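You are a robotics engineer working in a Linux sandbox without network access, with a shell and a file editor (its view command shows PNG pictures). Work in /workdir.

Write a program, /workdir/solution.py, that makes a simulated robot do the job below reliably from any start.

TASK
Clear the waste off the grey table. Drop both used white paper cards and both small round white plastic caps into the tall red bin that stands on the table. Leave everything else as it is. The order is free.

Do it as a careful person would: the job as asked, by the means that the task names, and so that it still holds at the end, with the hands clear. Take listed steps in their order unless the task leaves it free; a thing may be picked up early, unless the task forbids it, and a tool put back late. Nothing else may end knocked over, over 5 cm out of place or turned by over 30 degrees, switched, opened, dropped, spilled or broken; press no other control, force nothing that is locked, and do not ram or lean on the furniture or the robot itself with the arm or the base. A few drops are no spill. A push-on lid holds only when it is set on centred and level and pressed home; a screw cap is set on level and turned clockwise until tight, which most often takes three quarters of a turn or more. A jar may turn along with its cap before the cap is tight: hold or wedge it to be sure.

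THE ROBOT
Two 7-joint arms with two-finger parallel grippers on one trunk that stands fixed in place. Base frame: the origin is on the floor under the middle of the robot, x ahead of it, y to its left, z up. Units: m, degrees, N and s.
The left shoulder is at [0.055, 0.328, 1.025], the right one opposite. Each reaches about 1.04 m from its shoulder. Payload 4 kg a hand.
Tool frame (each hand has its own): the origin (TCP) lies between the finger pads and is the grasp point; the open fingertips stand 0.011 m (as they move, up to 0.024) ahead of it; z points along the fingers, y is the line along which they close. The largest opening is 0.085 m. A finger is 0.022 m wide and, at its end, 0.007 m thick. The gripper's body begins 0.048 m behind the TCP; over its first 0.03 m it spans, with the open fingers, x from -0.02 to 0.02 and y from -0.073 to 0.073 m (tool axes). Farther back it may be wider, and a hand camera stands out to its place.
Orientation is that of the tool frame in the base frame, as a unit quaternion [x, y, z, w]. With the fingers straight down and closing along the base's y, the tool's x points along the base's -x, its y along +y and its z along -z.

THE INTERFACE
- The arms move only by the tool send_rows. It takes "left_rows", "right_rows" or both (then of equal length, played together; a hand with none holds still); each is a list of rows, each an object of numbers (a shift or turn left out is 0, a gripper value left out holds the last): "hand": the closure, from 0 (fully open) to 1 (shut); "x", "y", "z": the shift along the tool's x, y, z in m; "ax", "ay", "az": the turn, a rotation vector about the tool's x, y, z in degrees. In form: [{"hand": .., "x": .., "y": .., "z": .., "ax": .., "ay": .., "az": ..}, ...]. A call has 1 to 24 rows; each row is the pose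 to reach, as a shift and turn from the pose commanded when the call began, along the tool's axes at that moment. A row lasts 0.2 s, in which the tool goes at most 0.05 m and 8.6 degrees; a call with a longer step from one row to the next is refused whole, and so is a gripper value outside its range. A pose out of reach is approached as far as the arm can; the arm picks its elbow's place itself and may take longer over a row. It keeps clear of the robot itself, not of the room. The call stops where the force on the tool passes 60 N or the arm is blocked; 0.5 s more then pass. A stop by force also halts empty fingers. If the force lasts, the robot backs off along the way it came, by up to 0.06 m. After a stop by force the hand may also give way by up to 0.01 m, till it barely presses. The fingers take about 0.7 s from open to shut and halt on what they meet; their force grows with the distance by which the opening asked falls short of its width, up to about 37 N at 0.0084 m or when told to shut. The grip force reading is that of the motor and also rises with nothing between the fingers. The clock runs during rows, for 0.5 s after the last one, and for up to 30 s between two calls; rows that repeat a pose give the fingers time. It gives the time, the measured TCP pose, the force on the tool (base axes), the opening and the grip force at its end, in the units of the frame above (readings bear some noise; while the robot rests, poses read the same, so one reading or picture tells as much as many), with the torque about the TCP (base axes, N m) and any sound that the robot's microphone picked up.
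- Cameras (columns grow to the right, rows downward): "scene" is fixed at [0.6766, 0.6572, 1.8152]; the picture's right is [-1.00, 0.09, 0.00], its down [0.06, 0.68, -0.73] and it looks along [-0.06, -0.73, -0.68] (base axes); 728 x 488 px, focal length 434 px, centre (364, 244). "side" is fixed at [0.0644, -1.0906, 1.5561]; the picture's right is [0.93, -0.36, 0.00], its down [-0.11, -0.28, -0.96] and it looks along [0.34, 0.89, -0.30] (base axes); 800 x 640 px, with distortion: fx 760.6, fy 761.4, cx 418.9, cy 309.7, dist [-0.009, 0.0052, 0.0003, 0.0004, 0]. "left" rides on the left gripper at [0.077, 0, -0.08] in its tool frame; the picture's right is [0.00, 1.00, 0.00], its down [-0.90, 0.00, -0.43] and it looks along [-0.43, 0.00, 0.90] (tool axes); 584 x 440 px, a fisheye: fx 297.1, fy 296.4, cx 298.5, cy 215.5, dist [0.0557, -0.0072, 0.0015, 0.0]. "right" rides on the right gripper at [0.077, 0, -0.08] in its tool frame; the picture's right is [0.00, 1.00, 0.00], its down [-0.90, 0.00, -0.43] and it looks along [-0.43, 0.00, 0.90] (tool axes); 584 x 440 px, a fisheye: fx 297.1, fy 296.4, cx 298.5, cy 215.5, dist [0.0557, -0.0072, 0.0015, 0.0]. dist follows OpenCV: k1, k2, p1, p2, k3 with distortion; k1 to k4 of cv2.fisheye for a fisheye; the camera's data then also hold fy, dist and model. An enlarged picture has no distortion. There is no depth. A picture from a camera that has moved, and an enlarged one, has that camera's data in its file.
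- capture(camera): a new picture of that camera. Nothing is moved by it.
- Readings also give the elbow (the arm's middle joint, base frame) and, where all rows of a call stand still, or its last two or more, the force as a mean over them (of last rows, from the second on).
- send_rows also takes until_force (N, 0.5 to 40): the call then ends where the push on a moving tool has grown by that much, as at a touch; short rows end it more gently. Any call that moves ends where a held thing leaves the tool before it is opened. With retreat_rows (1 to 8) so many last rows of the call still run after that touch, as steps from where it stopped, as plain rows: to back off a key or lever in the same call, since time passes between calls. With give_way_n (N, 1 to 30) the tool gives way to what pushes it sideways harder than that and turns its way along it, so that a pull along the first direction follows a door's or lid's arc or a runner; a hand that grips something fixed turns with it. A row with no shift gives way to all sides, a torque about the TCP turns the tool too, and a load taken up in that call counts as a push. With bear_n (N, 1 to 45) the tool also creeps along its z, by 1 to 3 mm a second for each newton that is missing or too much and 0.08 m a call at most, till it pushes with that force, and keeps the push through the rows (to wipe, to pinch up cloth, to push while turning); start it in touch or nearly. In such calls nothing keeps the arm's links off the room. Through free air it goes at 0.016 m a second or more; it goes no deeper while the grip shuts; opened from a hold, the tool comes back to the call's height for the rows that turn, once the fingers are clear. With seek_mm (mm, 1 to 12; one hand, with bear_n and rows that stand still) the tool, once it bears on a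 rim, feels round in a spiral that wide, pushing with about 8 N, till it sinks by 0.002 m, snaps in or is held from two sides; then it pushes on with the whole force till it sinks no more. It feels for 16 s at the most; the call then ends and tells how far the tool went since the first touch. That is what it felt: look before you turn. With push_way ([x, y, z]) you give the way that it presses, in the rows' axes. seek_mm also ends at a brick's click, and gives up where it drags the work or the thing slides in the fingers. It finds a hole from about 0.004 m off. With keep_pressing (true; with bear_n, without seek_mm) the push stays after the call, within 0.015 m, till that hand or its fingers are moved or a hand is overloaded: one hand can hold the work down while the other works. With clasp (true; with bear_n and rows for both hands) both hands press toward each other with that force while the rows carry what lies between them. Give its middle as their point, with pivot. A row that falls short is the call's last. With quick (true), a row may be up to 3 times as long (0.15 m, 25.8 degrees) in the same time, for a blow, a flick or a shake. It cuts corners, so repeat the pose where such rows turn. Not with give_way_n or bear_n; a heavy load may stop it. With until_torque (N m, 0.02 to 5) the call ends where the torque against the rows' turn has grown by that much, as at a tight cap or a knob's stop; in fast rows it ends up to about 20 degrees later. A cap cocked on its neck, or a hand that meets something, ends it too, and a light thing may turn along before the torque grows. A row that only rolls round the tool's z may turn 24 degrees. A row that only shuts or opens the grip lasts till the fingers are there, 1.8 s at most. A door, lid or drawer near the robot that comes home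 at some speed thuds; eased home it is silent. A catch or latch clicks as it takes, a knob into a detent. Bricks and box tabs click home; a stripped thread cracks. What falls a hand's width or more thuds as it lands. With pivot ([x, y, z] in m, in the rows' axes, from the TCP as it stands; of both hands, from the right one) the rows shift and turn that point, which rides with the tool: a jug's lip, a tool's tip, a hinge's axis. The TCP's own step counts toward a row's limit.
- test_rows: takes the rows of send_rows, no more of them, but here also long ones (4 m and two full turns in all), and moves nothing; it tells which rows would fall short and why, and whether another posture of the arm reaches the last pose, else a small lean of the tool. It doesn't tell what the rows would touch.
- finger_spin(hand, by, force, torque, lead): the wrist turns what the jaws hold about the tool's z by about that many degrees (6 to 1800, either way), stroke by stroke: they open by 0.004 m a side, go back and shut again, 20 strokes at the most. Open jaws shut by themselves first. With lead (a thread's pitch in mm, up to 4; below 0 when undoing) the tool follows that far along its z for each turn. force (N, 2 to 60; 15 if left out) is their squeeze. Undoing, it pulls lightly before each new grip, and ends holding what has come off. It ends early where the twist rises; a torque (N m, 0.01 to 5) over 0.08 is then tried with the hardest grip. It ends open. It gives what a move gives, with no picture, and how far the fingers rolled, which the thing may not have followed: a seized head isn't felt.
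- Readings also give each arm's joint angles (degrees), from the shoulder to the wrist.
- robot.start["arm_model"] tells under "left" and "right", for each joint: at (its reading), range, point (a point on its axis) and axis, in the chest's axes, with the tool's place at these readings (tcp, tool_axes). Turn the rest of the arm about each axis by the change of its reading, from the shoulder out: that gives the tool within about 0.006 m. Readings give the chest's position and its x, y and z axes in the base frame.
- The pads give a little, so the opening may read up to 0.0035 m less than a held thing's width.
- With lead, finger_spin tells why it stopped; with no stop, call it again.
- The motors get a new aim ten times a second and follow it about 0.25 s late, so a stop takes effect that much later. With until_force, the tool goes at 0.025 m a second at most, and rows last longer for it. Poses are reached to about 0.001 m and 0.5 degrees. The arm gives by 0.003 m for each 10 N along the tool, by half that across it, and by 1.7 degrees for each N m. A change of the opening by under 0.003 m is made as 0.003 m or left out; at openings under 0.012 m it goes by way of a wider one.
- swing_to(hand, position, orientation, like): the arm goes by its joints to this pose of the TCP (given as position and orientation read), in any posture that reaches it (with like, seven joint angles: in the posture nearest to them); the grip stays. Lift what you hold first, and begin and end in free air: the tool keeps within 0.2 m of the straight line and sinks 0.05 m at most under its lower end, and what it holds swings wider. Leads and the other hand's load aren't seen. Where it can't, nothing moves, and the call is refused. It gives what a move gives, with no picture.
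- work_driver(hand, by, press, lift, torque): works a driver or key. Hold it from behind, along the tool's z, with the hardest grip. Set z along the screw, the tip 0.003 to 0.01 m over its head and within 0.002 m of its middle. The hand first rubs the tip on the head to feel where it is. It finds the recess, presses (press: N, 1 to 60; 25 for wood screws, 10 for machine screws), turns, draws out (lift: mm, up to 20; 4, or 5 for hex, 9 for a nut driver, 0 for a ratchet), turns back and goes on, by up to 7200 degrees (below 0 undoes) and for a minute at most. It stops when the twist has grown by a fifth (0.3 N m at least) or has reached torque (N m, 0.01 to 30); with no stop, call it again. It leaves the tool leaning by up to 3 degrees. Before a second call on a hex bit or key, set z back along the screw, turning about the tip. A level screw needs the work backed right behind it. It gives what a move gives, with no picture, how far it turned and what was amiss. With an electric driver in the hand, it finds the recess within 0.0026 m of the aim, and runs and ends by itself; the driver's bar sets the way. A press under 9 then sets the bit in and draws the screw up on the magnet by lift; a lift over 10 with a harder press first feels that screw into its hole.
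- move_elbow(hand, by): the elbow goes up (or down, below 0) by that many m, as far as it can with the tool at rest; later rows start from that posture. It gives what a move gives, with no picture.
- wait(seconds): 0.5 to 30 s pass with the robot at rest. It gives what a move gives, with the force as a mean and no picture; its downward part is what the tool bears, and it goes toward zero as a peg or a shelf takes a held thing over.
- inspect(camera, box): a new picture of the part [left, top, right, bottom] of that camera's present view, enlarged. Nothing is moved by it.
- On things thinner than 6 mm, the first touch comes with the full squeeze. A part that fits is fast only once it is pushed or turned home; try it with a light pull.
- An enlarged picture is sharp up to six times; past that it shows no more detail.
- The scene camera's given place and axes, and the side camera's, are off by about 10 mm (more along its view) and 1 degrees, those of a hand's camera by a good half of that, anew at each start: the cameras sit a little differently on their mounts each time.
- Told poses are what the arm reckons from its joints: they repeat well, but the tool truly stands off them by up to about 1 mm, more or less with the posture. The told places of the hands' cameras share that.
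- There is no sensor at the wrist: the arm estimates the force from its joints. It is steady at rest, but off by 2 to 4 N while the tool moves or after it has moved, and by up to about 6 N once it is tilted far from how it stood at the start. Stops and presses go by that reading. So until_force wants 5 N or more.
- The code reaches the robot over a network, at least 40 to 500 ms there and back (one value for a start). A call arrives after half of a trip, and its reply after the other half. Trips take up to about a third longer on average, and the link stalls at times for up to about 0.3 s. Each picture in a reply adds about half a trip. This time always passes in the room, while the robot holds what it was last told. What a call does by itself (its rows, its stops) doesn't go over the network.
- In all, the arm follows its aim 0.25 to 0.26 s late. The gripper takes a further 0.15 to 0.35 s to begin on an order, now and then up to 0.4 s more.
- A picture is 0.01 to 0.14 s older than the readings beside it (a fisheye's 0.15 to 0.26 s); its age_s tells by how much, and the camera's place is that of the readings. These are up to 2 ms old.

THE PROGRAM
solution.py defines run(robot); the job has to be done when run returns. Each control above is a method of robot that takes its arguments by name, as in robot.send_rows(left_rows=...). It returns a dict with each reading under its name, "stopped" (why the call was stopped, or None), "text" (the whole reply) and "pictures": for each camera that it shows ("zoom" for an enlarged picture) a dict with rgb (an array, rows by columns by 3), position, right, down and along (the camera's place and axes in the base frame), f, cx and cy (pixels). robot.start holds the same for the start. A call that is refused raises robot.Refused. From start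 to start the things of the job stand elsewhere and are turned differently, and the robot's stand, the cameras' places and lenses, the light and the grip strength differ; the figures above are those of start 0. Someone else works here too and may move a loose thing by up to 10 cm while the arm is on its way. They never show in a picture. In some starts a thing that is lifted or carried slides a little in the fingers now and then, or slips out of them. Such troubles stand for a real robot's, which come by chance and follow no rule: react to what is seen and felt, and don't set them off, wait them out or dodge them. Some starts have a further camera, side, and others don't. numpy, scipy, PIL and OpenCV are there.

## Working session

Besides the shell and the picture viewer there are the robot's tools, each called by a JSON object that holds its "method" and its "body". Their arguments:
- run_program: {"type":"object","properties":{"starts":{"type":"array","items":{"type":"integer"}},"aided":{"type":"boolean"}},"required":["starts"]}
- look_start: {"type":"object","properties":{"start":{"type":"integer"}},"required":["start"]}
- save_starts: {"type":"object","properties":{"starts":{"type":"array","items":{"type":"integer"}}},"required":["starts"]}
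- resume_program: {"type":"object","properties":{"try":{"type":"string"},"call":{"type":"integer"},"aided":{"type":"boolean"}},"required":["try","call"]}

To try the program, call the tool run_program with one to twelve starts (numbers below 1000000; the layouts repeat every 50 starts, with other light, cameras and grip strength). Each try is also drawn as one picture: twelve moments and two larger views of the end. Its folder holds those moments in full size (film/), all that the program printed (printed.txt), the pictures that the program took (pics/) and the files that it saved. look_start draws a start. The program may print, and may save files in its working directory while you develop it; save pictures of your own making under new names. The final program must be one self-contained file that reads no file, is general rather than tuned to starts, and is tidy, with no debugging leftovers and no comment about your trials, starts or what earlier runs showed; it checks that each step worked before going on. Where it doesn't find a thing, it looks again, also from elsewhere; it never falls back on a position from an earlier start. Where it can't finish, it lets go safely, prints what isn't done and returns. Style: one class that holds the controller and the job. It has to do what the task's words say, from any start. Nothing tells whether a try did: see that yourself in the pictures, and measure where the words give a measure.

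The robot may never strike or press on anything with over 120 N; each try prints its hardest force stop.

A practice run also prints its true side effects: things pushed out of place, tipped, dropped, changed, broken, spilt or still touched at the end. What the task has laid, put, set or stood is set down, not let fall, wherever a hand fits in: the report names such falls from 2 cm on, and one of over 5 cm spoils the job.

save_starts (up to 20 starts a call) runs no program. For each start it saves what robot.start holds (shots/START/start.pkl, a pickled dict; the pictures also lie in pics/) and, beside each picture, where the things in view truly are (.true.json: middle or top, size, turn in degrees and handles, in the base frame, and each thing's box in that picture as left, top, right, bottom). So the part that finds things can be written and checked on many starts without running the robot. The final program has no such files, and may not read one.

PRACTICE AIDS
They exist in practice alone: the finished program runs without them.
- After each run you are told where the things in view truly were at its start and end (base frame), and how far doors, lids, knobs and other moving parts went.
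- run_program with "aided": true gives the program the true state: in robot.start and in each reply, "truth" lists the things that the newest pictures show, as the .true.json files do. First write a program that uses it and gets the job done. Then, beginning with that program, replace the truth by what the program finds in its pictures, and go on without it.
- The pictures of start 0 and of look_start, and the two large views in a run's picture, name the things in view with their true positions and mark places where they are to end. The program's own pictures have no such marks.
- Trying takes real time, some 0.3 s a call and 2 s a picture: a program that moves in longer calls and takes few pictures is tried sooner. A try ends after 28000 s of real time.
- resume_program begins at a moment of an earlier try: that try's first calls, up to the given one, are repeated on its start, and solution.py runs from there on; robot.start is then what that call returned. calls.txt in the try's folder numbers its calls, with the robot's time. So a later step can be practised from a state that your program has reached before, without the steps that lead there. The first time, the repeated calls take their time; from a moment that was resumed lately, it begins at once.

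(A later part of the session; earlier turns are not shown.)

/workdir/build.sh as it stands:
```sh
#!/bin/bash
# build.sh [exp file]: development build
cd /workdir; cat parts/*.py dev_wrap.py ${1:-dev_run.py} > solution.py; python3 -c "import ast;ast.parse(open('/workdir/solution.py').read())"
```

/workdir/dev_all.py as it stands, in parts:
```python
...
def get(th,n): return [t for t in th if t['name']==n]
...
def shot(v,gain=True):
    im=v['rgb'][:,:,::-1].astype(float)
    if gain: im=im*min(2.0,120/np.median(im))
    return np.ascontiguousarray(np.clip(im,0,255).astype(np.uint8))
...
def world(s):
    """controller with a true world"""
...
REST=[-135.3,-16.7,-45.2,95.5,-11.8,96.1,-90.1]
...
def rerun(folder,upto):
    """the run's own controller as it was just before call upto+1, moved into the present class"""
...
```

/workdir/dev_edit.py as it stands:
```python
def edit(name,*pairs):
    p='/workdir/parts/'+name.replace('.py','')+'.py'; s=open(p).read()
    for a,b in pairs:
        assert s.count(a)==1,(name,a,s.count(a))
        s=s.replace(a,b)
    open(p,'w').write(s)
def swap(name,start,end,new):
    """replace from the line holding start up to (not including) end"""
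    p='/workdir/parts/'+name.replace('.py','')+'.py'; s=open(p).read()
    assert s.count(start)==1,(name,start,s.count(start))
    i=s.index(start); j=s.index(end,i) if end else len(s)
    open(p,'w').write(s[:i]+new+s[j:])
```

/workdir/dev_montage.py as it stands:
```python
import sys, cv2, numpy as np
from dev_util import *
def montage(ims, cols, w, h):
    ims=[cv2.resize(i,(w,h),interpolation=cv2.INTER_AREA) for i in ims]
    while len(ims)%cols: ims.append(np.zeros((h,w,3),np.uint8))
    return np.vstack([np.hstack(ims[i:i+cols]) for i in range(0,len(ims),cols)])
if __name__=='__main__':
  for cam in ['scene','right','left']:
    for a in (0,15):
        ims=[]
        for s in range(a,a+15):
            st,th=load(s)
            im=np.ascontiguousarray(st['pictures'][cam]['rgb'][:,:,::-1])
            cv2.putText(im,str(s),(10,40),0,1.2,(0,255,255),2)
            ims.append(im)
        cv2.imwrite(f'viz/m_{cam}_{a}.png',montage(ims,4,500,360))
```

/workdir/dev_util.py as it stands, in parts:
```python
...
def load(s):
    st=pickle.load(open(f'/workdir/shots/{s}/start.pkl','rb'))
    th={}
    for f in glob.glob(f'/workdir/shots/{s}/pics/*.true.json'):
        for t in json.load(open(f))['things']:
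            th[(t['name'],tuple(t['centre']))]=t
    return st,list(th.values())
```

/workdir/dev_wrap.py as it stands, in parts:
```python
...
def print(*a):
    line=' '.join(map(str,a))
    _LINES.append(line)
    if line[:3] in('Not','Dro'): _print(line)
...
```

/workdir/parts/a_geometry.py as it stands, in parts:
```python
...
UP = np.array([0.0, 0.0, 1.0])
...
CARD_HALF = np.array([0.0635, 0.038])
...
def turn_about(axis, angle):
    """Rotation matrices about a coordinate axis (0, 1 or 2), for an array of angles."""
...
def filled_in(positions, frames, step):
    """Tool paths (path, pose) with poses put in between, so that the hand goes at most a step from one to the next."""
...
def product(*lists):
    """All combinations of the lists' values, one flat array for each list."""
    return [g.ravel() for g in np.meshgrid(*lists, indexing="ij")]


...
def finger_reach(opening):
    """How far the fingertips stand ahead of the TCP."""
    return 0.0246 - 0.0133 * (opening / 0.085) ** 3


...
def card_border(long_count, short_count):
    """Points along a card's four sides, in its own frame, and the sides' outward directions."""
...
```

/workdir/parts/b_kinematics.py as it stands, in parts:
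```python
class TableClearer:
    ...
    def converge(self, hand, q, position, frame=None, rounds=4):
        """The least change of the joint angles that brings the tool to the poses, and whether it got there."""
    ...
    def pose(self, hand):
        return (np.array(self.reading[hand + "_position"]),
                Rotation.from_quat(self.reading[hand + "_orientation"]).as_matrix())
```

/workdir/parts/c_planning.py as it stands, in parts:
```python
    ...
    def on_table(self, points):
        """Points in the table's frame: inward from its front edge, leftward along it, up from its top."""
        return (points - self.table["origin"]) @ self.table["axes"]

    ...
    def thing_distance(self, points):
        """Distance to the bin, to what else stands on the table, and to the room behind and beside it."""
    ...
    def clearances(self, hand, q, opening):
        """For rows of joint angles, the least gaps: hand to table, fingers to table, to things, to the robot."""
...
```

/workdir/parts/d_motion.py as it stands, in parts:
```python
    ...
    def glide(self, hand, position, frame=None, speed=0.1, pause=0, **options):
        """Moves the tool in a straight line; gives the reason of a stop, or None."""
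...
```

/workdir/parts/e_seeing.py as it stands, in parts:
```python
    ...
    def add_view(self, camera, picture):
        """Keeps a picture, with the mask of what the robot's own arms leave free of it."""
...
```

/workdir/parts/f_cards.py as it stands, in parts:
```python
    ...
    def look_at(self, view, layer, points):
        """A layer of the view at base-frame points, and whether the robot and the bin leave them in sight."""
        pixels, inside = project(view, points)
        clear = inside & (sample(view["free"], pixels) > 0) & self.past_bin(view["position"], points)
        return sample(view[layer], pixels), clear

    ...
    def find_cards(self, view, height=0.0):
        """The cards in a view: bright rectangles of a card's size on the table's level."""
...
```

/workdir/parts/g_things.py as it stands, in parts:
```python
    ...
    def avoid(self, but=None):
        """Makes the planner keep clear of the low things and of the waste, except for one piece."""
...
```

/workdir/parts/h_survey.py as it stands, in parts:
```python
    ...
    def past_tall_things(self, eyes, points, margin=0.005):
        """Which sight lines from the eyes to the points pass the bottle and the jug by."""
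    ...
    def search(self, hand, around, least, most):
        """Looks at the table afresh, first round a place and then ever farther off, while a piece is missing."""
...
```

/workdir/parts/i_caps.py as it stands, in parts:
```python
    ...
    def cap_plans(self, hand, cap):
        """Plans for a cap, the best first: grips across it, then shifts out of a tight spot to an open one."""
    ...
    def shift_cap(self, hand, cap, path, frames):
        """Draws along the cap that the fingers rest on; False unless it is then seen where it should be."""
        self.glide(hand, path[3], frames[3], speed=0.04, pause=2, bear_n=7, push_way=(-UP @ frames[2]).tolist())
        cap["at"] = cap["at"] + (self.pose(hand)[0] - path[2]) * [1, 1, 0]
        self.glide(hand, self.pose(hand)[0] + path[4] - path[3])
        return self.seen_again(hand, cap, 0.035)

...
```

{"method": "run_program", "body": {"starts": [61,62,63,64,65,66]}}

```text
start 61: the program ran to its end; ended at 442 s after 229 calls; force stops 0; side effects: none; picture: runs/024_start61/film.png
truly, at the start (base frame, m): blanking cap middle [0.195, -0.625, 0.85], turned 53.0 degrees; scrap bin middle [0.564, -0.651, 1.05], turned -44.0 degrees; blanking cap middle [0.456, -0.82, 0.85], turned 126.0 degrees; route card middle [0.306, -0.443, 0.841], turned -138.0 degrees; route card middle [0.296, -0.681, 0.841], turned -56.0 degrees; measuring jug middle [0.156, -0.764, 0.912], turned -25.0 degrees; bottle cap middle [0.368, -0.792, 1.023], turned -135.0 degrees; gear oil bottle middle [0.368, -0.792, 0.934], turned -135.0 degrees; rusty washer middle [0.005, -0.928, 0.845], turned 135.0 degrees; scrap tin middle [-0.014, -0.933, 0.865], turned 135.0 degrees; rusty washer middle [-0.028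, -0.919, 0.845], turned 135.0 degrees
truly, at the end (base frame, m): blanking cap middle [0.583, -0.745, 0.854], turned 102.0 degrees; scrap bin middle [0.564, -0.651, 1.05], turned -44.0 degrees; blanking cap middle [0.494, -0.58, 0.854], turned -98.0 degrees; route card middle [0.494, -0.656, 0.845], turned -31.0 degrees; route card middle [0.491, -0.661, 0.848], turned 42.0 degrees; measuring jug middle [0.156, -0.764, 0.912], turned -25.0 degrees; bottle cap middle [0.368, -0.792, 1.023], turned -135.0 degrees; gear oil bottle middle [0.368, -0.792, 0.934], turned -135.0 degrees
take_cap call=89 t=169 cpu=0.8 [[0.455, -0.819]] -> False 
  [143 swing_to] REFUSED it found no way there; nothing moved
search call=227 t=434 cpu=5.9  -> None []
Dropped into the bin: 2 cards and 2 caps.

start 62: the program ran to its end; ended at 372 s after 204 calls; force stops 0; side effects: none; picture: runs/024_start62/film.png
truly, at the start (base frame, m): blanking cap middle [0.269, -0.768, 0.85], turned -66.0 degrees; scrap bin middle [0.501, -0.658, 1.05], turned 135.0 degrees; blanking cap middle [0.25, -0.891, 0.85], turned 126.0 degrees; route card middle [0.378, -0.451, 0.841], turned -44.0 degrees; route card middle [0.271, -0.54, 0.841], turned 120.0 degrees; bottle cap middle [0.332, -0.827, 1.023], turned -135.0 degrees; measuring jug middle [0.12, -0.799, 0.912], turned -25.0 degrees; gear oil bottle middle [0.332, -0.827, 0.934], turned -135.0 degrees
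truly, at the end (base frame, m): blanking cap middle [0.491, -0.533, 0.854], turned 35.0 degrees; scrap bin middle [0.501, -0.658, 1.05], turned 135.0 degrees; blanking cap middle [0.509, -0.642, 0.854], turned -151.0 degrees; route card middle [0.513, -0.723, 0.845], turned 149.0 degrees; route card middle [0.438, -0.646, 0.857], turned 164.0 degrees; bottle cap middle [0.332, -0.827, 1.023], turned -135.0 degrees; measuring jug middle [0.12, -0.799, 0.912], turned -25.0 degrees; gear oil bottle middle [0.332, -0.827, 0.934], turned -135.0 degrees
search call=202 t=366 cpu=5.8  -> None [('card', [-0.003, -0.813], 0.0)]
Dropped into the bin: 2 cards and 2 caps.

start 63: the program ran to its end; ended at 417 s after 193 calls; force stops 0; side effects: none; picture: runs/024_start63/film.png
truly, at the start (base frame, m): blanking cap middle [0.284, -0.642, 0.85], turned 87.0 degrees; scrap bin middle [0.651, -0.611, 1.05], turned -141.0 degrees; blanking cap middle [0.478, -0.783, 0.85], turned 53.0 degrees; route card middle [0.46, -0.295, 0.841], turned 50.0 degrees; route card middle [0.38, -0.446, 0.841], turned 39.0 degrees; measuring jug middle [0.156, -0.764, 0.912], turned -25.0 degrees; bottle cap middle [0.368, -0.792, 1.023], turned -135.0 degrees; gear oil bottle middle [0.368, -0.792, 0.934], turned -135.0 degrees; rusty washer middle [0.005, -0.928, 0.845], turned 135.0 degrees; scrap tin middle [-0.014, -0.933, 0.865], turned 135.0 degrees; rusty washer middle [-0.028, -0.919, 0.845], turned 135.0 degrees
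truly, at the end (base frame, m): blanking cap middle [0.736, -0.675, 0.854], turned -166.0 degrees; scrap bin middle [0.651, -0.611, 1.05], turned -141.0 degrees; blanking cap middle [0.611, -0.572, 0.854], turned -27.0 degrees; route card middle [0.663, -0.67, 0.845], turned 119.0 degrees; route card middle [0.689, -0.651, 0.859], turned -67.0 degrees; measuring jug middle [0.156, -0.764, 0.912], turned -25.0 degrees; bottle cap middle [0.368, -0.792, 1.023], turned -135.0 degrees; gear oil bottle middle [0.368, -0.792, 0.934], turned -135.0 degrees; scrap tin middle [-0.014, -0.933, 0.865], turned 135.0 degrees
search call=192 t=411 cpu=5.9  -> None []
Dropped into the bin: 2 cards and 2 caps.

start 64: the program ran to its end; ended at 382 s after 204 calls; force stops 0; side effects: none; picture: runs/024_start64/film.png
truly, at the start (base frame, m): blanking cap middle [0.485, -0.287, 0.85], turned 161.0 degrees; scrap bin middle [0.703, -0.024, 1.05], turned -92.0 degrees; blanking cap middle [0.66, -0.251, 0.85], turned -6.0 degrees; route card middle [0.49, 0.1, 0.841], turned -90.0 degrees; route card middle [0.49, -0.06, 0.841], turned -86.0 degrees; rubber stamp middle [0.52, 0.27, 0.879], turned -90.0 degrees; measuring jug middle [0.6, -0.43, 0.912], turned 20.0 degrees; bottle cap middle [0.77, -0.3, 1.023], turned -90.0 degrees; ink pad middle [0.67, 0.25, 0.848], turned -180.0 degrees
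truly, at the end (base frame, m): blanking cap middle [0.745, 0.063, 0.864], turned -132.0 degrees; scrap bin middle [0.703, -0.024, 1.05], turned -92.0 degrees; blanking cap middle [0.81, 0.07, 0.854], turned 48.0 degrees; route card middle [0.758, -0.012, 0.845], turned 50.0 degrees; route card middle [0.756, 0.016, 0.857], turned -166.0 degrees
  [148 swing_to] REFUSED it found no way there; nothing moved
search call=202 t=373 cpu=5.6  -> None []
Dropped into the bin: 2 cards and 2 caps.

start 65: the program ran to its end; ended at 369 s after 208 calls; force stops 0; side effects: none; picture: runs/024_start65/film.png
truly, at the start (base frame, m): blanking cap middle [0.628, -0.23, 0.85], turned -45.0 degrees; scrap bin middle [0.77, -0.034, 1.05], turned -180.0 degrees; blanking cap middle [0.492, -0.303, 0.85], turned -85.0 degrees; route card middle [0.538, 0.082, 0.841], turned 92.0 degrees; route card middle [0.507, -0.174, 0.841], turned -43.0 degrees; measuring jug middle [0.6, -0.43, 0.912], turned 20.0 degrees; rubber stamp middle [0.6, 0.236, 0.879], turned -90.0 degrees; bottle cap middle [0.77, -0.3, 1.023], turned -90.0 degrees
truly, at the end (base frame, m): blanking cap middle [0.824, -0.067, 0.854], turned 41.0 degrees; scrap bin middle [0.77, -0.034, 1.05], turned -180.0 degrees; blanking cap middle [0.782, 0.001, 0.854], turned 171.0 degrees; route card middle [0.825, -0.06, 0.869], turned -140.0 degrees; route card middle [0.753, -0.062, 0.856], turned 8.0 degrees
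take_cap call=49 t=103 cpu=3.6 [[0.491, -0.303]] -> False 
  [149 swing_to] REFUSED it found no way there; nothing moved
  [168 swing_to] REFUSED it found no way there; nothing moved
search call=206 t=361 cpu=5.5  -> None []
Dropped into the bin: 2 cards and 2 caps.

start 66: the program ran to its end; ended at 358 s after 205 calls; force stops 0; side effects: none; picture: runs/024_start66/film.png
truly, at the start (base frame, m): blanking cap middle [0.435, 0.014, 0.85], turned 78.0 degrees; scrap bin middle [0.794, 0.042, 1.05], turned 6.0 degrees; blanking cap middle [0.709, -0.437, 0.85], turned 151.0 degrees; route card middle [0.485, 0.25, 0.841], turned 116.0 degrees; route card middle [0.545, -0.114, 0.841], turned 66.0 degrees; measuring jug middle [0.55, -0.38, 0.912], turned 20.0 degrees; rubber stamp middle [0.602, 0.32, 0.879], turned -90.0 degrees; bottle cap middle [0.72, -0.25, 1.023], turned -90.0 degrees; gear oil bottle middle [0.72, -0.25, 0.934], turned -90.0 degrees; scrap tin middle [0.55, -0.62, 0.865], turned 180.0 degrees
truly, at the end (base frame, m): blanking cap middle [0.906, -0.01, 0.864], turned 27.0 degrees; scrap bin middle [0.794, 0.042, 1.05], turned 6.0 degrees; blanking cap middle [0.879, 0.149, 0.854], turned 163.0 degrees; route card middle [0.739, 0.085, 0.846], turned 100.0 degrees; route card middle [0.852, 0.036, 0.845], turned -165.0 degrees
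  [173 swing_to] REFUSED it found no way there; nothing moved
search call=203 t=351 cpu=4.9  -> None []
Dropped into the bin: 2 cards and 2 caps.
```

```bash
cd /workdir && cat > dev_f7.py <<'E'
from dev_all import *
import dev_all,sys
st,calls=pickle.load(open('runs/006_start1/calls.pkl','rb')); dev_all.REST[:]=calls[-2][2]['left_joint angles']; del st,calls
H='right'; rng=np.random.default_rng(int(sys.argv[1]))
for s in map(int,sys.argv[1:]):
    T,th=world(s); T.things=[t for t in T.things if t['kind']=='card']; b=T.tall_things[0][0]; n=0
    spots=[np.array([0.239,-0.835,0.84])] if s==12 else []
    while len(spots)<9:
        p=b+np.append(rng.uniform(-0.2,0.2,2),0); T.avoid(); d=T.thing_distance((p+0.01*UP)[None])[0]
        if 0.026<d<0.07 and T.on_table(p)[0]<0.45: spots.append(p)
    for p in spots:
        cap={'kind':'cap','axis':UP,'at':p,'belief':2}; T.avoid(); t=time.time()
        pl=next((x for x in T.cap_plans(H,cap) if x[2]),None); tag='%d %s'%(s,T.on_table(p)[:2].round(2)-T.on_table(b)[:2].round(2))
        if pl is None: print(tag,'NONE %.0fs'%(time.time()-t),flush=True); continue
        op,gap,w,path,fr=pl; _,c,q=w[0]; P,F=filled_in(path[c][None],fr[c][None],0.003); Q=[]
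        for a,f in zip(P[0],F[0]): q=T.converge(H,q,a,f,3)[0][0]; Q.append(q)
        print(tag,op,len(w),(1000*T.clearances(H,np.array(Q),op).min(0)).round(),'%.0fs'%(time.time()-t),flush=True)
E
(python3 dev_f7.py 12 11 8 > /tmp/a.txt 2>&1 &  python3 dev_f7.py 1 14 16 > /tmp/b.txt 2>&1; wait; cat /tmp/a.txt /tmp/b.txt)
```

```text
12 [-0.06 -0.07] 0.0 46 [30. 20. 13. 62.] 2s
12 [-0.2   0.06] 0.066 7707 [ 40.  10.  35. 121.] 2s
12 [-0.18 -0.03] 0.066 1771 [ 40.  10.  30. 104.] 1s
12 [-0.13 -0.07] 0.0 145 [28. 19.  6. 69.] 2s
12 [ 0.03 -0.07] 0.066 1221 [ 38.  11.  34. 139.] 0s
12 [-0.03  0.09] 0.0 71 [26. 20. 11. 76.] 3s
12 [-0.2   0.05] 0.066 8518 [ 40.  10.  34. 114.] 2s
12 [-0.07  0.04] 0.066 94 [ 37.  11.  16. 129.] 0s
12 [-0.18  0.06] 0.066 6898 [ 40.  10.  28. 121.] 2s
11 [-0.22 -0.01] 0.066 5529 [ 39.  10.  33. 115.] 2s
11 [-0.25 -0.01] 0.066 5452 [ 40.  10.  37. 106.] 2s
11 [-0.23  0.01] 0.066 5566 [ 38.  10.  34. 100.] 2s
11 [0.08 0.03] 0.056 72 [ 37.   7.  10. 139.] 0s
11 [-0.23 -0.05] 0.066 3074 [39. 10. 30. 91.] 1s
11 [-0.1  0.1] 0.066 1675 [ 38.  11.  23. 120.] 0s
11 [-0.2  -0.04] 0.066 2509 [ 39.  10.  30. 112.] 1s
11 [ 0.04 -0.09] 0.066 7012 [ 40.  10.  40. 139.] 2s
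11 [-0.15  0.02] 0.066 7567 [ 39.   9.  20. 131.] 2s
8 [-0.06 -0.17] 0.066 3695 [ 40.  10.  32. 139.] 1s
8 [0.13 0.09] 0.066 1331 [ 39.  10.  36. 139.] 1s
8 [-0.07 -0.04] 0.056 17 [29.  8.  8. 66.] 0s
8 [ 0.07 -0.02] 0.056 54 [ 36.   8.   8. 139.] 0s
8 [-0.04 -0.16] 0.066 5076 [ 40.  10.  37. 139.] 2s
8 [-0.19 -0.02] 0.066 6085 [ 40.  10.  36. 116.] 1s
8 [-0.04  0.11] 0.066 3469 [ 39.  10.  28. 121.] 1s
8 [-0.06 -0.15] 0.066 608 [ 39.  10.  27. 139.] 0s
8 [-0.03  0.07] 0.066 666 [35. 10. 19. 97.] 0s
1 [-0.08 -0.03] 0.066 117 [ 30.  10.  15. 135.] 0s
1 [0.1  0.02] 0.0 20 [ 20.  19.  11. 139.] 0s
1 [-0.08 -0.02] 0.066 1121 [ 31.  10.  22. 120.] 0s
1 [-0.15 -0.04] 0.066 991 [ 32.  10.  23. 139.] 0s
1 [ 0.02 -0.09] 0.066 1519 [ 40.  10.  28. 139.] 0s
1 [ 0.04 -0.1 ] 0.066 3493 [ 38.  10.  31. 139.] 1s
1 [0.  0.1] 0.0 71 [15. 20.  4. 97.] 3s
1 [-0.09 -0.2 ] 0.066 926 [ 40.  10.  23. 139.] 0s
1 [0.06 0.09] NONE 1s
14 [0.12 0.19] NONE 0s
14 [-0.05 -0.07] 0.0 148 [ 29.  19.   4. 110.] 3s
14 [-0.1  -0.03] 0.066 302 [ 38.  10.  18. 139.] 0s
14 [-0.05  0.09] 0.066 87 [ 28.  10.  15. 132.] 0s
14 [ 0.06 -0.03] 0.0 956 [ 20.  18.  19. 139.] 3s
14 [-0.1  -0.17] 0.056 20 [ 35.   9.   9. 139.] 0s
14 [-0.1   0.11] 0.066 1886 [ 38.  11.  27. 139.] 0s
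14 [ 0.07 -0.02] 0.0 459 [ 26.  19.  18. 139.] 2s
14 [-0.09 -0.07] 0.0 345 [19. 18. 12. 68.] 4s
16 [-0.07  0.03] 0.066 9546 [ 39.  10.  35. 139.] 2s
16 [0.12 0.1 ] 0.066 19 [ 39.  10.  15. 139.] 0s
16 [0.08 0.  ] 0.0 1586 [ 18.  18.  33. 139.] 4s
16 [-0.17  0.  ] 0.066 8814 [ 40.  10.  36. 139.] 2s
16 [0.   0.11] 0.0 4765 [ 32.  19.  13. 118.] 7s
16 [-0.08  0.11] 0.066 11858 [ 40.  10.  32. 139.] 3s
16 [-0.08  0.14] 0.066 11574 [ 39.  10.  33. 139.] 3s
16 [-0.12 -0.04] 0.066 2775 [ 40.  10.  24. 139.] 1s
16 [-0.11  0.14] 0.066 10855 [ 38.  10.  28. 139.] 3s
```

```bash
cd /workdir && cat > dev_j.py <<'E'
from dev_all import *
for f in sorted(glob.glob('runs/02[234]_start*')):
    if not f.endswith(('t1','01','51','62')): continue
    st,calls=pickle.load(open(f+'/calls.pkl','rb'))
    for k,(n,kw,r) in enumerate(calls):
        if kw.get('bear_n')==7:
            out=[]
            for j in (k-1,k):
                rr=calls[j][2]; R=Rotation.from_quat(rr['right_orientation']).as_matrix(); x,y,z=R.T
                low=np.array(rr['right_position'])+finger_reach(0)*z-0.011*x*np.sign(x[2])-0.007*y*np.sign(y[2])
                out.append('%.4f F=%s %s'%(low[2],rr['right_contact_force'],(rr['stopped'] or '')[:20]))
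            print(f[5:],k+1,'lean %.0f'%np.degrees(np.arccos(-z[2])),*out)
E
python3 dev_j.py
```

```text
022_start1 82 lean 58 0.8577 F=[1.8, 3.9, 0.6]  0.8565 F=[4.4, 5.0, 6.4] 
022_start101 88 lean 64 0.8596 F=[-1.2, -1.4, 4.2]  0.8592 F=[-0.1, 1.8, 8.3] 
022_start151 97 lean 66 0.8576 F=[2.0, 2.1, -1.2]  0.8540 F=[3.2, 3.0, 6.7] 
022_start51 113 lean 63 0.8574 F=[1.3, -0.6, 3.9]  0.8549 F=[0.0, 3.2, 6.6] 
023_start151 80 lean 58 0.8577 F=[3.2, 0.6, -1.9]  0.8532 F=[5.5, 3.0, 5.4] 
023_start201 103 lean 65 0.8583 F=[-0.1, 0.8, 3.9]  0.8548 F=[1.4, 3.9, 8.1] 
023_start251 80 lean 63 0.8575 F=[0.1, -0.4, 1.4]  0.8559 F=[-0.4, 2.0, 6.2] 
023_start51 88 lean 62 0.8578 F=[0.5, 0.8, 1.6]  0.8529 F=[1.6, 2.8, 8.3] 
023_start62 100 lean 8 0.8579 F=[-0.4, -2.0, 2.0]  0.8486 F=[-0.7, -2.3, -1.3] 
```

```bash
cd /workdir && python3 - <<'E'
from dev_edit import *
edit('i_caps',
("""        self.glide(hand, path[3], frames[3], speed=0.04, pause=2, bear_n=7, push_way=(-UP @ frames[2]).tolist())
        cap["at"] = cap["at"] + (self.pose(hand)[0] - path[2]) * [1, 1, 0]
""","""        press = {"bear_n": 7, "push_way": (-UP @ frames[2]).tolist()}
        self.glide(hand, self.pose(hand)[0], pause=4, **press)
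        pressed = self.pose(hand)[0]
        if pressed[2] < path[2, 2] - 0.009:
            self.glide(hand, path[0])
            return False
        self.glide(hand, pressed + path[3] - path[2], frames[3], speed=0.04, pause=2, **press)
        cap["at"] = cap["at"] + (self.pose(hand)[0] - pressed) * [1, 1, 0]
"""))
E
./build.sh
```

```text
(no output)
```

{"method": "run_program", "body": {"starts": [301,351,67,68,69,70]}}

```text
start 301: the program ran to its end; ended at 620 s after 282 calls; force stops 0; side effects: none; picture: runs/025_start301/film.png
truly, at the start (base frame, m): blanking cap middle [0.545, -0.151, 0.85], turned 119.0 degrees; scrap bin middle [0.761, 0.007, 1.05], turned -92.0 degrees; blanking cap middle [0.854, -0.23, 0.85], turned -24.0 degrees; route card middle [0.496, 0.156, 0.841], turned 2.0 degrees; route card middle [0.531, -0.01, 0.841], turned -86.0 degrees; measuring jug middle [0.6, -0.38, 0.912], turned 20.0 degrees; rubber stamp middle [0.561, 0.32, 0.879], turned -90.0 degrees; bottle cap middle [0.77, -0.25, 1.023], turned -90.0 degrees; ink pad middle [0.711, 0.3, 0.848], turned -180.0 degrees
truly, at the end (base frame, m): blanking cap middle [0.715, 0.033, 0.854], turned 155.0 degrees; scrap bin middle [0.761, 0.007, 1.05], turned -92.0 degrees; blanking cap middle [0.776, 0.006, 0.854], turned 1.0 degrees; route card middle [0.752, -0.012, 0.865], turned 124.0 degrees; route card middle [0.734, 0.066, 0.865], turned -107.0 degrees
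take_cap call=62 t=158 cpu=3.7 [[0.543, -0.151]] -> False 
search call=66 t=164 cpu=2.7  -> None [('card', [0.53, -0.009], 2.0), ('card', [0.496, 0.157], 2.0), ('cap', [0.854, -0.231], 0.9), ('cap', [0.605, -0.169], 1.6)]
  [81 swing_to] t=197 p=[0.549, -0.219, 1.114] F=[-0.3, 1.9, -1.1] op=0.0000 thud stopped (right hand): the held thing left the tool; the commanded pose is now the measured
bin_load call=81 t=197 cpu=3.8  -> False 
search call=90 t=225 cpu=4.4  -> None [('card', [0.53, -0.01], 2.0), ('card', [0.496, 0.157], 2.0), ('cap', [0.854, -0.231], 0.9), ('cap', [0.535, -0.256], 0.9)]
  [120 swing_to] REFUSED it found no way there; nothing moved
take_cap call=133 t=308 cpu=7.1 [[0.934, -0.201]] -> False 
search call=138 t=317 cpu=3.9  -> None [('card', [0.53, -0.01], 2.0), ('card', [0.496, 0.157], 2.0), ('cap', [0.871, -0.209], 1.0)]
take_cap call=153 t=351 cpu=2.6 [[0.844, -0.347]] -> False 
search call=158 t=360 cpu=4.2  -> None [('card', [0.53, -0.01], 2.0), ('card', [0.496, 0.157], 2.0), ('cap', [0.856, -0.314], 1.0)]
search call=280 t=609 cpu=7.9  -> None []
Dropped into the bin: 2 cards and 2 caps.

start 351: the program ran to its end; ended at 515 s after 253 calls; force stops 0; side effects: none; picture: runs/025_start351/film.png
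truly, at the start (base frame, m): blanking cap middle [0.545, -0.151, 0.85], turned 119.0 degrees; scrap bin middle [0.761, 0.007, 1.05], turned -92.0 degrees; blanking cap middle [0.854, -0.23, 0.85], turned -24.0 degrees; route card middle [0.496, 0.156, 0.841], turned 2.0 degrees; route card middle [0.531, -0.01, 0.841], turned -86.0 degrees; measuring jug middle [0.6, -0.38, 0.912], turned 20.0 degrees; rubber stamp middle [0.561, 0.32, 0.879], turned -90.0 degrees; bottle cap middle [0.77, -0.25, 1.023], turned -90.0 degrees; ink pad middle [0.711, 0.3, 0.848], turned -180.0 degrees
truly, at the end (base frame, m): blanking cap middle [0.657, 0.082, 0.864], turned -135.0 degrees; scrap bin middle [0.761, 0.007, 1.05], turned -92.0 degrees; blanking cap middle [0.741, 0.041, 0.854], turned 109.0 degrees; route card middle [0.718, -0.039, 0.845], turned -19.0 degrees; route card middle [0.748, -0.032, 0.857], turned -91.0 degrees
take_cap call=85 t=198 cpu=3.6 [[0.545, -0.151]] -> False 
search call=250 t=504 cpu=5.7  -> None []
Dropped into the bin: 2 cards and 2 caps.

start 67: the program ran to its end; ended at 385 s after 196 calls; force stops 0; side effects: none; picture: runs/025_start67/film.png
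truly, at the start (base frame, m): blanking cap middle [0.48, -0.077, 0.85], turned 130.0 degrees; scrap bin middle [0.832, -0.02, 1.05], turned 179.0 degrees; blanking cap middle [0.625, -0.193, 0.85], turned 45.0 degrees; route card middle [0.507, 0.175, 0.841], turned -17.0 degrees; route card middle [0.579, 0.041, 0.841], turned -164.0 degrees; measuring jug middle [0.6, -0.38, 0.912], turned 20.0 degrees; rubber stamp middle [0.6, 0.274, 0.879], turned -90.0 degrees; bottle cap middle [0.77, -0.25, 1.023], turned -90.0 degrees
truly, at the end (base frame, m): blanking cap middle [0.725, -0.022, 0.864], turned -176.0 degrees; scrap bin middle [0.832, -0.02, 1.05], turned 179.0 degrees; blanking cap middle [0.9, 0.076, 0.863], turned 26.0 degrees; route card middle [0.812, 0.018, 0.845], turned -95.0 degrees; route card middle [0.808, -0.002, 0.848], turned 168.0 degrees
take_card call=176 t=332 cpu=0.1 [[0.764, 0.311]] -> None 
take_card call=179 t=337 cpu=0.1 [[0.764, 0.311]] -> None 
search call=193 t=374 cpu=5.5  -> None []
Dropped into the bin: 2 cards and 2 caps.

start 68: the program ran to its end; ended at 417 s after 186 calls; force stops 0; side effects: none; picture: runs/025_start68/film.png
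truly, at the start (base frame, m): blanking cap middle [0.477, -0.254, 0.85], turned 22.0 degrees; scrap bin middle [0.855, -0.003, 1.05], turned -176.0 degrees; blanking cap middle [0.662, -0.298, 0.85], turned -153.0 degrees; route card middle [0.56, 0.125, 0.841], turned 105.0 degrees; route card middle [0.569, -0.105, 0.841], turned -34.0 degrees; measuring jug middle [0.6, -0.43, 0.912], turned 20.0 degrees; rubber stamp middle [0.639, 0.27, 0.879], turned -90.0 degrees; bottle cap middle [0.77, -0.3, 1.023], turned -90.0 degrees
truly, at the end (base frame, m): blanking cap middle [0.758, -0.111, 0.863], turned -158.0 degrees; scrap bin middle [0.855, -0.003, 1.05], turned -176.0 degrees; blanking cap middle [0.919, -0.061, 0.864], turned -46.0 degrees; route card middle [0.794, 0.045, 0.845], turned 133.0 degrees; route card middle [0.797, 0.016, 0.848], turned -2.0 degrees
search call=184 t=408 cpu=5.6  -> None []
Dropped into the bin: 2 cards and 2 caps.

start 69: the program ran to its end; ended at 466 s after 228 calls; force stops 0; side effects: none; picture: runs/025_start69/film.png
truly, at the start (base frame, m): blanking cap middle [0.566, -0.144, 0.85], turned 2.0 degrees; scrap bin middle [0.636, 0.05, 1.05], turned -180.0 degrees; blanking cap middle [0.422, -0.159, 0.85], turned 132.0 degrees; route card middle [0.436, 0.15, 0.841], turned -90.0 degrees; route card middle [0.436, -0.01, 0.841], turned -86.0 degrees; rubber stamp middle [0.466, 0.32, 0.879], turned -90.0 degrees; measuring jug middle [0.55, -0.38, 0.912], turned 20.0 degrees; bottle cap middle [0.72, -0.25, 1.023], turned -90.0 degrees; ink pad middle [0.616, 0.3, 0.848], turned -180.0 degrees; gear oil bottle middle [0.72, -0.25, 0.934], turned -90.0 degrees; scrap tin middle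 [0.55, -0.62, 0.865], turned 180.0 degrees
truly, at the end (base frame, m): blanking cap middle [0.731, 0.135, 0.854], turned -148.0 degrees; scrap bin middle [0.636, 0.05, 1.05], turned 180.0 degrees; blanking cap middle [0.731, 0.092, 0.864], turned -59.0 degrees; route card middle [0.659, 0.052, 0.864], turned 46.0 degrees; route card middle [0.674, 0.049, 0.864], turned 46.0 degrees
take_cap call=77 t=157 cpu=3.5 [[0.565, -0.143]] -> False 
search call=82 t=167 cpu=2.6  -> None [('card', [0.436, -0.009], 2.0), ('card', [0.437, 0.151], 2.0), ('card', [0.619, 0.513], 0.4), ('cap', [0.52, -0.116], 1.5)]
  [143 swing_to] REFUSED it found no way there; nothing moved
  [190 swing_to] REFUSED it found no way there; nothing moved
  [193 swing_to] REFUSED it found no way there; nothing moved
search call=226 t=457 cpu=6.3  -> None [('card', [0.619, 0.513], 0.2), ('card', [0.637, 0.261], 0.4)]
Dropped into the bin: 2 cards and 2 caps.

start 70: the program ran to its end; ended at 411 s after 227 calls; force stops 0; side effects: none; picture: runs/025_start70/film.png
truly, at the start (base frame, m): blanking cap middle [0.447, -0.711, 0.85], turned 113.0 degrees; scrap bin middle [0.689, -0.631, 1.05], turned 135.0 degrees; blanking cap middle [0.322, -0.597, 0.85], turned 38.0 degrees; route card middle [0.567, -0.38, 0.841], turned -155.0 degrees; route card middle [0.436, -0.336, 0.841], turned -144.0 degrees; measuring jug middle [0.156, -0.764, 0.912], turned -25.0 degrees; bottle cap middle [0.368, -0.792, 1.023], turned -135.0 degrees; gear oil bottle middle [0.368, -0.792, 0.934], turned -135.0 degrees; rusty washer middle [0.005, -0.928, 0.845], turned 135.0 degrees; scrap tin middle [-0.014, -0.933, 0.865], turned 135.0 degrees; rusty washer middle [-0.028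, -0.919, 0.845], turned 135.0 degrees
truly, at the end (base frame, m): blanking cap middle [0.735, -0.656, 0.854], turned -109.0 degrees; scrap bin middle [0.689, -0.631, 1.05], turned 135.0 degrees; blanking cap middle [0.746, -0.599, 0.864], turned -55.0 degrees; route card middle [0.69, -0.556, 0.845], turned 88.0 degrees; route card middle [0.799, -0.606, 0.867], turned 135.0 degrees; measuring jug middle [0.156, -0.764, 0.912], turned -25.0 degrees; bottle cap middle [0.368, -0.792, 1.023], turned -135.0 degrees; gear oil bottle middle [0.368, -0.792, 0.934], turned -135.0 degrees; scrap tin middle [-0.014, -0.933, 0.865], turned 135.0 degrees
take_card call=121 t=219 cpu=5.0 [[0.419, -0.319]] -> False 
search call=125 t=226 cpu=3.0  -> None [('card', [0.567, -0.381], 2.0), ('card', [0.178, -1.156], 0.1), ('card', [0.398, -0.395], 1.0)]
  [156 swing_to] REFUSED it found no way there; nothing moved
search call=226 t=406 cpu=6.3  -> None [('card', [0.151, -1.11], 0.2)]
Dropped into the bin: 2 cards and 2 caps.
```

```bash
cd /workdir; cat > dev_j.py <<'E'
from dev_all import *
T=rerun('runs/025_start67',176)
ims=[]
for i,v in enumerate(T.views):
    for s in v.get('seen',[]):
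        if s['kind']=='card' and np.linalg.norm(s['at'][:2]-[0.764,0.311])<0.06:
            print(i,s['at'],s['merit'],s['pixel'],len(s['pixels']))
            im=cv2.resize(shot(v),None,fx=3,fy=3,interpolation=cv2.INTER_CUBIC)
            for p in s['pixels']: cv2.circle(im,tuple((p*3+1).astype(int).tolist()),1,(0,0,255),-1)
            c=(s['pixels'].mean(0)*3).astype(int); im=cv2.copyMakeBorder(im,200,200,200,200,0); ims.append(im[c[1]:c[1]+400,c[0]:c[0]+400])
print([(t['kind'],t['at'],t['belief']) for t in T.things])
cv2.imwrite('viz/a.png',montage(ims,3,400,400))
print(get(load(17)[1],'ink pad'),get(load(19)[1],'ink pad'))
E
python3 dev_j.py
```

```text
14 [0.7611 0.3113 0.8408] 0.3611570247933884 0.0013860396988498926 19
15 [0.7643 0.3108 0.8408] 0.3611570247933884 0.0014691030365612315 19
[('card', array([0.7643, 0.3108, 0.8408]), np.float64(0.7223140495867768))]
[] [{'name': 'ink pad', 'centre': [0.616, 0.3, 0.848], 'size': [0.11, 0.144, 0.016], 'yaw': -180.0, 'tilt': 0, 'foot_top_z': [0.84, 0.856], 'box': [222, 268, 320, 327]}]
```

View /workdir/viz/a.png

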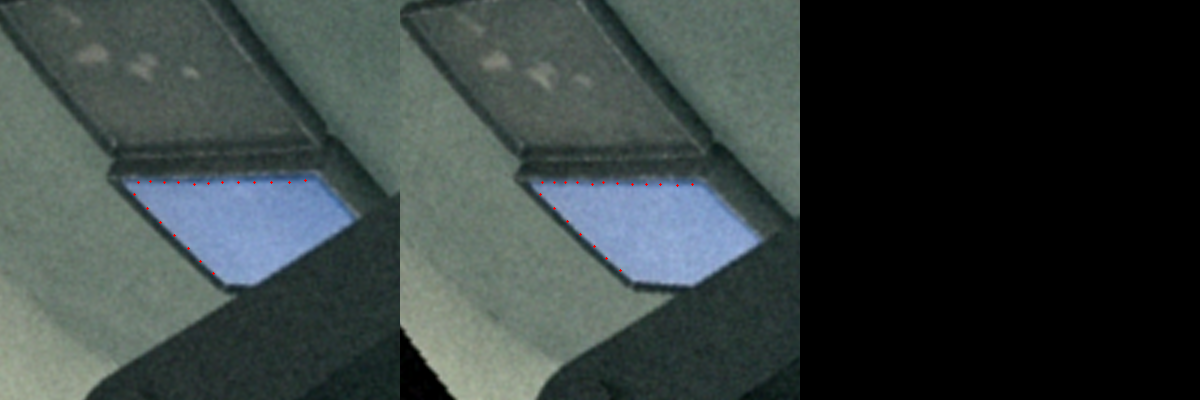

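```bash
cd /workdir && cat > dev_f8.py <<'E'
# features of card sightings -> feat/*.pkl
from dev_all import *
import sys,re,os
os.makedirs('feat',exist_ok=True)
for f in sys.argv[1:]:
    n=int(re.search(r'feel_table call=(\d+)',open(f+'/trace.txt').read()).group(1))
    T=rerun(f,n); rows=[]
    st,calls=pickle.load(open(f+'/calls.pkl','rb'))
    for k,(name,kw,r) in enumerate(calls):
        if isinstance(r,str): continue
        T.reading.update(r)
        if name=='capture' and kw['camera']!='scene':
            T.views=T.views[:4]; v=T.add_view(kw['camera'],r['pictures'][kw['camera']])
            for c in T.find_cards(v):
                R=turn_about(2,c['yaw']).T
                x,y=product(np.linspace(-0.85,0.85,12)*CARD_HALF[0],np.linspace(-0.85,0.85,8)*CARD_HALF[1])
                face,seen=T.look_at(v,'log',c['at']+np.column_stack([x,y,0*x])@R)
                b,nn=card_border(14,8); out=[]
                for d in (0.008,0.02,0.035):
                    g,ok=T.look_at(v,'log',c['at']+(b+d*nn)@R); out.append(np.median(g[ok],0) if ok.any() else np.full(3,np.nan))
                u=T.on_table(c['at'])[0]
                if -0.01<u<0.58 and T.past_tall_things(v['position'],c['at'][None],-0.01)[0]:
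                    rows.append(dict(run=f[5:],call=k+1,at=c['at'],merit=c['merit'],face=np.median(face[seen],0),out=np.array(out),n=len(c['pixels']),tab=T.on_table(c['at'])[:2]-[0,T.table['ends'][0]]))
    pickle.dump(rows,open('feat/'+f[5:]+'.pkl','wb'))
E
(timeout 570 python3 dev_f8.py runs/025_* runs/024_* runs/023_start61 runs/023_start[12]?1 > /tmp/a.txt 2>&1 &  timeout 570 python3 dev_f8.py runs/017_* runs/016_* runs/018_start5[0346-9] > /tmp/b.txt 2>&1; wait; tail -3 /tmp/a.txt /tmp/b.txt; ls feat | wc -l)
```

```text
36tail: option used in invalid context -- 3
```

```bash
cd /workdir && cat /tmp/a.txt /tmp/b.txt | tail -n 3; cat > dev_j.py <<'E'
from dev_all import *
R=[r for f in glob.glob('feat/*.pkl') for r in pickle.load(open(f,'rb'))]
for r in R:
    r['true']=any(o['run']==r['run'] and o['merit']>0.5 and np.linalg.norm(o['at']-r['at'])<0.012 for o in R)
    d=r['face']-r['out']; r['f']=[d[0,2]-d[0,0],d[1,2]-d[1,0],r['face'][2]-r['face'][0],np.ptp(r['face']),d[0].min(),d[1].min(),d[2].min()]
F=np.array([r['f'] for r in R if r['true']]); print(len(F)); print(np.nanpercentile(F,[0,0.5,2,50,98,99.5,100],axis=0).round(2))
for r in R:
    if not r['true']: print(r['run'],r['call'],r['tab'].round(2),'%.2f'%r['merit'],r['n'],np.round(r['f'],2))
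E
python3 dev_j.py
```

```text
664
[[-0.24 -0.21 -0.23  0.01  0.19  0.18  0.12]
 [-0.23 -0.2  -0.21  0.02  0.21  0.21  0.21]
 [-0.19 -0.18 -0.19  0.03  0.25  0.26  0.25]
 [-0.11 -0.11 -0.1   0.1   0.56  0.54  0.53]
 [-0.02 -0.03 -0.    0.19  0.78  0.81  0.81]
 [-0.    0.    0.01  0.21  0.84  0.94  0.99]
 [ 0.02  0.02  0.03  0.23  0.91  0.98  1.02]]
016_start23 22 [0.33 0.04] 0.05 21 [-0.06 -0.22  0.03  0.09  0.22  0.41  0.33]
016_start23 198 [0.39 0.14] 0.28 23 [-0.07 -0.07 -0.03  0.06  0.31  0.27  0.27]
025_start351 57 [0.43 0.13] 0.43 19 [-0.06 -0.04  0.02  0.06  0.31  0.18  0.18]
025_start351 159 [0.02 0.88] 0.04 18 [-0.18 -0.27 -0.06  0.06  0.62  0.87  0.94]
025_start351 170 [-0.    0.88] 0.16 21 [-0.21 -0.3  -0.06  0.06  0.71  1.02  0.96]
017_start25 16 [0.39 0.14] 0.04 18 [-0.13 -0.15 -0.04  0.07  0.53  0.54  0.56]
017_start25 108 [0.32 1.16] 0.48 21 [0.26 0.3  0.42 0.42 0.93 0.52 0.41]
017_start25 108 [0.32 1.07] 0.07 18 [-0.07 -0.26  0.12  0.18  0.38 -0.56 -0.8 ]
017_start25 194 [0.31 1.24] 0.05 22 [-0.14 -0.16 -0.01  0.12  0.25  0.35 -0.02]
017_start25 194 [0.28 1.26] 0.18 22 [-0.16 -0.19 -0.02  0.12  0.29  0.28  0.06]
018_start50 191 [0.31 1.24] 0.05 22 [-0.09 -0.09 -0.02  0.1   0.22  0.23  0.17]
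018_start58 38 [0.25 1.26] 0.41 18 [-0.44  0.09  0.03  0.2   0.38 -0.25 -0.38]
018_start58 58 [0.06 0.79] 0.04 19 [-0.09 -0.09 -0.18  0.18  0.35  0.29  0.34]
025_start68 10 [0.41 0.31] 0.23 26 [-0.2  -0.19 -0.2   0.2   0.45  0.44  0.42]
023_start251 127 [0.26 1.11] 0.05 19 [0.24 0.26 0.43 0.43 0.81 0.87 0.38]
023_start251 166 [0.27 1.12] 0.38 19 [0.15 0.22 0.36 0.36 0.91 0.84 0.52]
023_start251 211 [0.23 1.23] 0.12 22 [-0.08 -0.09 -0.02  0.13  0.26  0.24  0.23]
023_start251 215 [0.45 0.13] 0.12 24 [-0.8  -0.34  0.    0.09  0.5   0.37  0.29]
023_start251 215 [0.44 0.1 ] 0.35 21 [-0.23 -0.64 -0.01  0.08  0.61  0.48  0.41]
025_start301 192 [0.02 0.88] 0.05 19 [-0.2  -0.23 -0.1   0.1   0.69  0.81  0.82]
023_start151 118 [0.27 1.12] 0.22 19 [0.24 0.25 0.21 0.21 0.93 0.93 0.42]
025_start69 27 [0.22 1.26] 0.39 20 [-0.62 -0.58  0.11  0.19  0.6   0.64  0.25]
025_start69 166 [0.24 1.01] 0.36 19 [-0.09 -0.22  0.26  0.28  0.44  0.2  -0.72]
023_start201 181 [0.27 1.12] 0.40 18 [0.17 0.21 0.36 0.36 0.93 0.92 0.59]
017_start29 6 [0.07 0.86] 0.06 31 [-0.15 -0.13 -0.06  0.06  0.49  0.47  0.42]
017_start29 21 [0.49 0.32] 0.06 28 [-0.2  -0.2  -0.11  0.11  0.52  0.52  0.5 ]
017_start29 111 [0.34 1.2 ] 0.04 18 [0.22 0.3  0.42 0.42 0.68 0.5  0.42]
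017_start29 111 [0.32 1.11] 0.10 20 [-0.03 -0.16  0.13  0.18  0.3  -0.41 -0.58]
016_start22 13 [0.34 1.26] 0.24 22 [-0.33 -0.14 -0.07  0.13  0.39  0.24  0.15]
016_start22 37 [0.25 0.98] 0.41 23 [-0.25 -0.35 -0.02  0.05  0.33  0.09  0.05]
016_start22 108 [0.25 1.1 ] 0.03 19 [0.29 0.36 0.39 0.39 0.61 0.35 0.32]
016_start22 119 [0.26 1.1 ] 0.03 19 [0.26 0.35 0.36 0.36 0.79 0.41 0.1 ]
016_start22 192 [0.49 0.37] 0.04 18 [-0.14 -0.15 -0.14  0.14  0.52  0.51  0.48]
016_start17 23 [ 0.35 -0.05] 0.07 29 [-0.18 -0.13  0.03  0.15  0.42  0.26  0.22]
016_start20 6 [0.2  1.13] 0.06 28 [-0.22 -0.28  0.02  0.11  0.35  0.32  0.02]
016_start20 105 [0.01 0.85] 0.10 21 [-0.08 -0.08 -0.11  0.11  0.23  0.24  0.26]
016_start20 116 [0.01 0.85] 0.12 28 [-0.15 -0.11 -0.1   0.1   0.48  0.37  0.57]
016_start20 147 [0.31 1.15] 0.22 18 [0.35 0.39 0.49 0.49 0.7  0.61 0.25]
016_start20 190 [0.32 0.45] 0.05 21 [ 0.09  0.05 -0.17  0.17  0.23  0.22  0.08]
025_start67 100 [0.31 1.06] 0.36 19 [0.26 0.26 0.41 0.41 0.77 0.8  0.4 ]
025_start67 110 [0.31 1.06] 0.36 19 [0.2  0.24 0.37 0.37 0.86 0.8  0.39]
025_start70 6 [0.2  1.13] 0.08 31 [-0.18 -0.16 -0.03  0.13  0.42  0.17 -0.03]
025_start70 101 [0.01 0.85] 0.13 20 [-0.03 -0.04 -0.12  0.12  0.23  0.24  0.27]
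025_start70 226 [0.39 0.12] 0.19 20 [-0.08 -0.11 -0.08  0.1   0.44  0.49  0.54]
024_start62 8 [0.07 0.8 ] 0.30 33 [-0.1  -0.08 -0.04  0.04  0.3   0.24  0.27]
024_start62 81 [0.07 0.28] 0.05 20 [-0.09 -0.08 -0.02  0.05  0.4   0.23  0.21]
018_start59 31 [0.06 0.83] 0.05 25 [-0.03 -0.07 -0.07  0.07  0.29  0.23  0.3 ]
018_start59 161 [0.32 0.98] 0.29 19 [-0.16 -0.17  0.04  0.11  0.56  0.54 -0.71]
018_start54 80 [0.4  0.47] 0.03 24 [-0.18 -0.18 -0.23  0.23  0.35  0.35  0.34]
024_start66 48 [0.04 0.87] 0.04 18 [-0.09 -0.03 -0.01  0.03  0.28  0.28  0.4 ]
024_start66 51 [0.04 0.86] 0.13 20 [-0.04 -0.05 -0.    0.04  0.31  0.42  0.38]
024_start64 111 [0.25 1.1 ] 0.04 20 [0.23 0.33 0.22 0.22 0.69 0.11 0.08]
024_start64 163 [0.02 0.74] 0.45 20 [-0.07 -0.09 -0.18  0.18  0.56  0.55  0.49]
023_start61 115 [0.22 0.52] 0.07 29 [-0.11 -0.09 -0.12  0.12  0.66  0.64  0.73]
```

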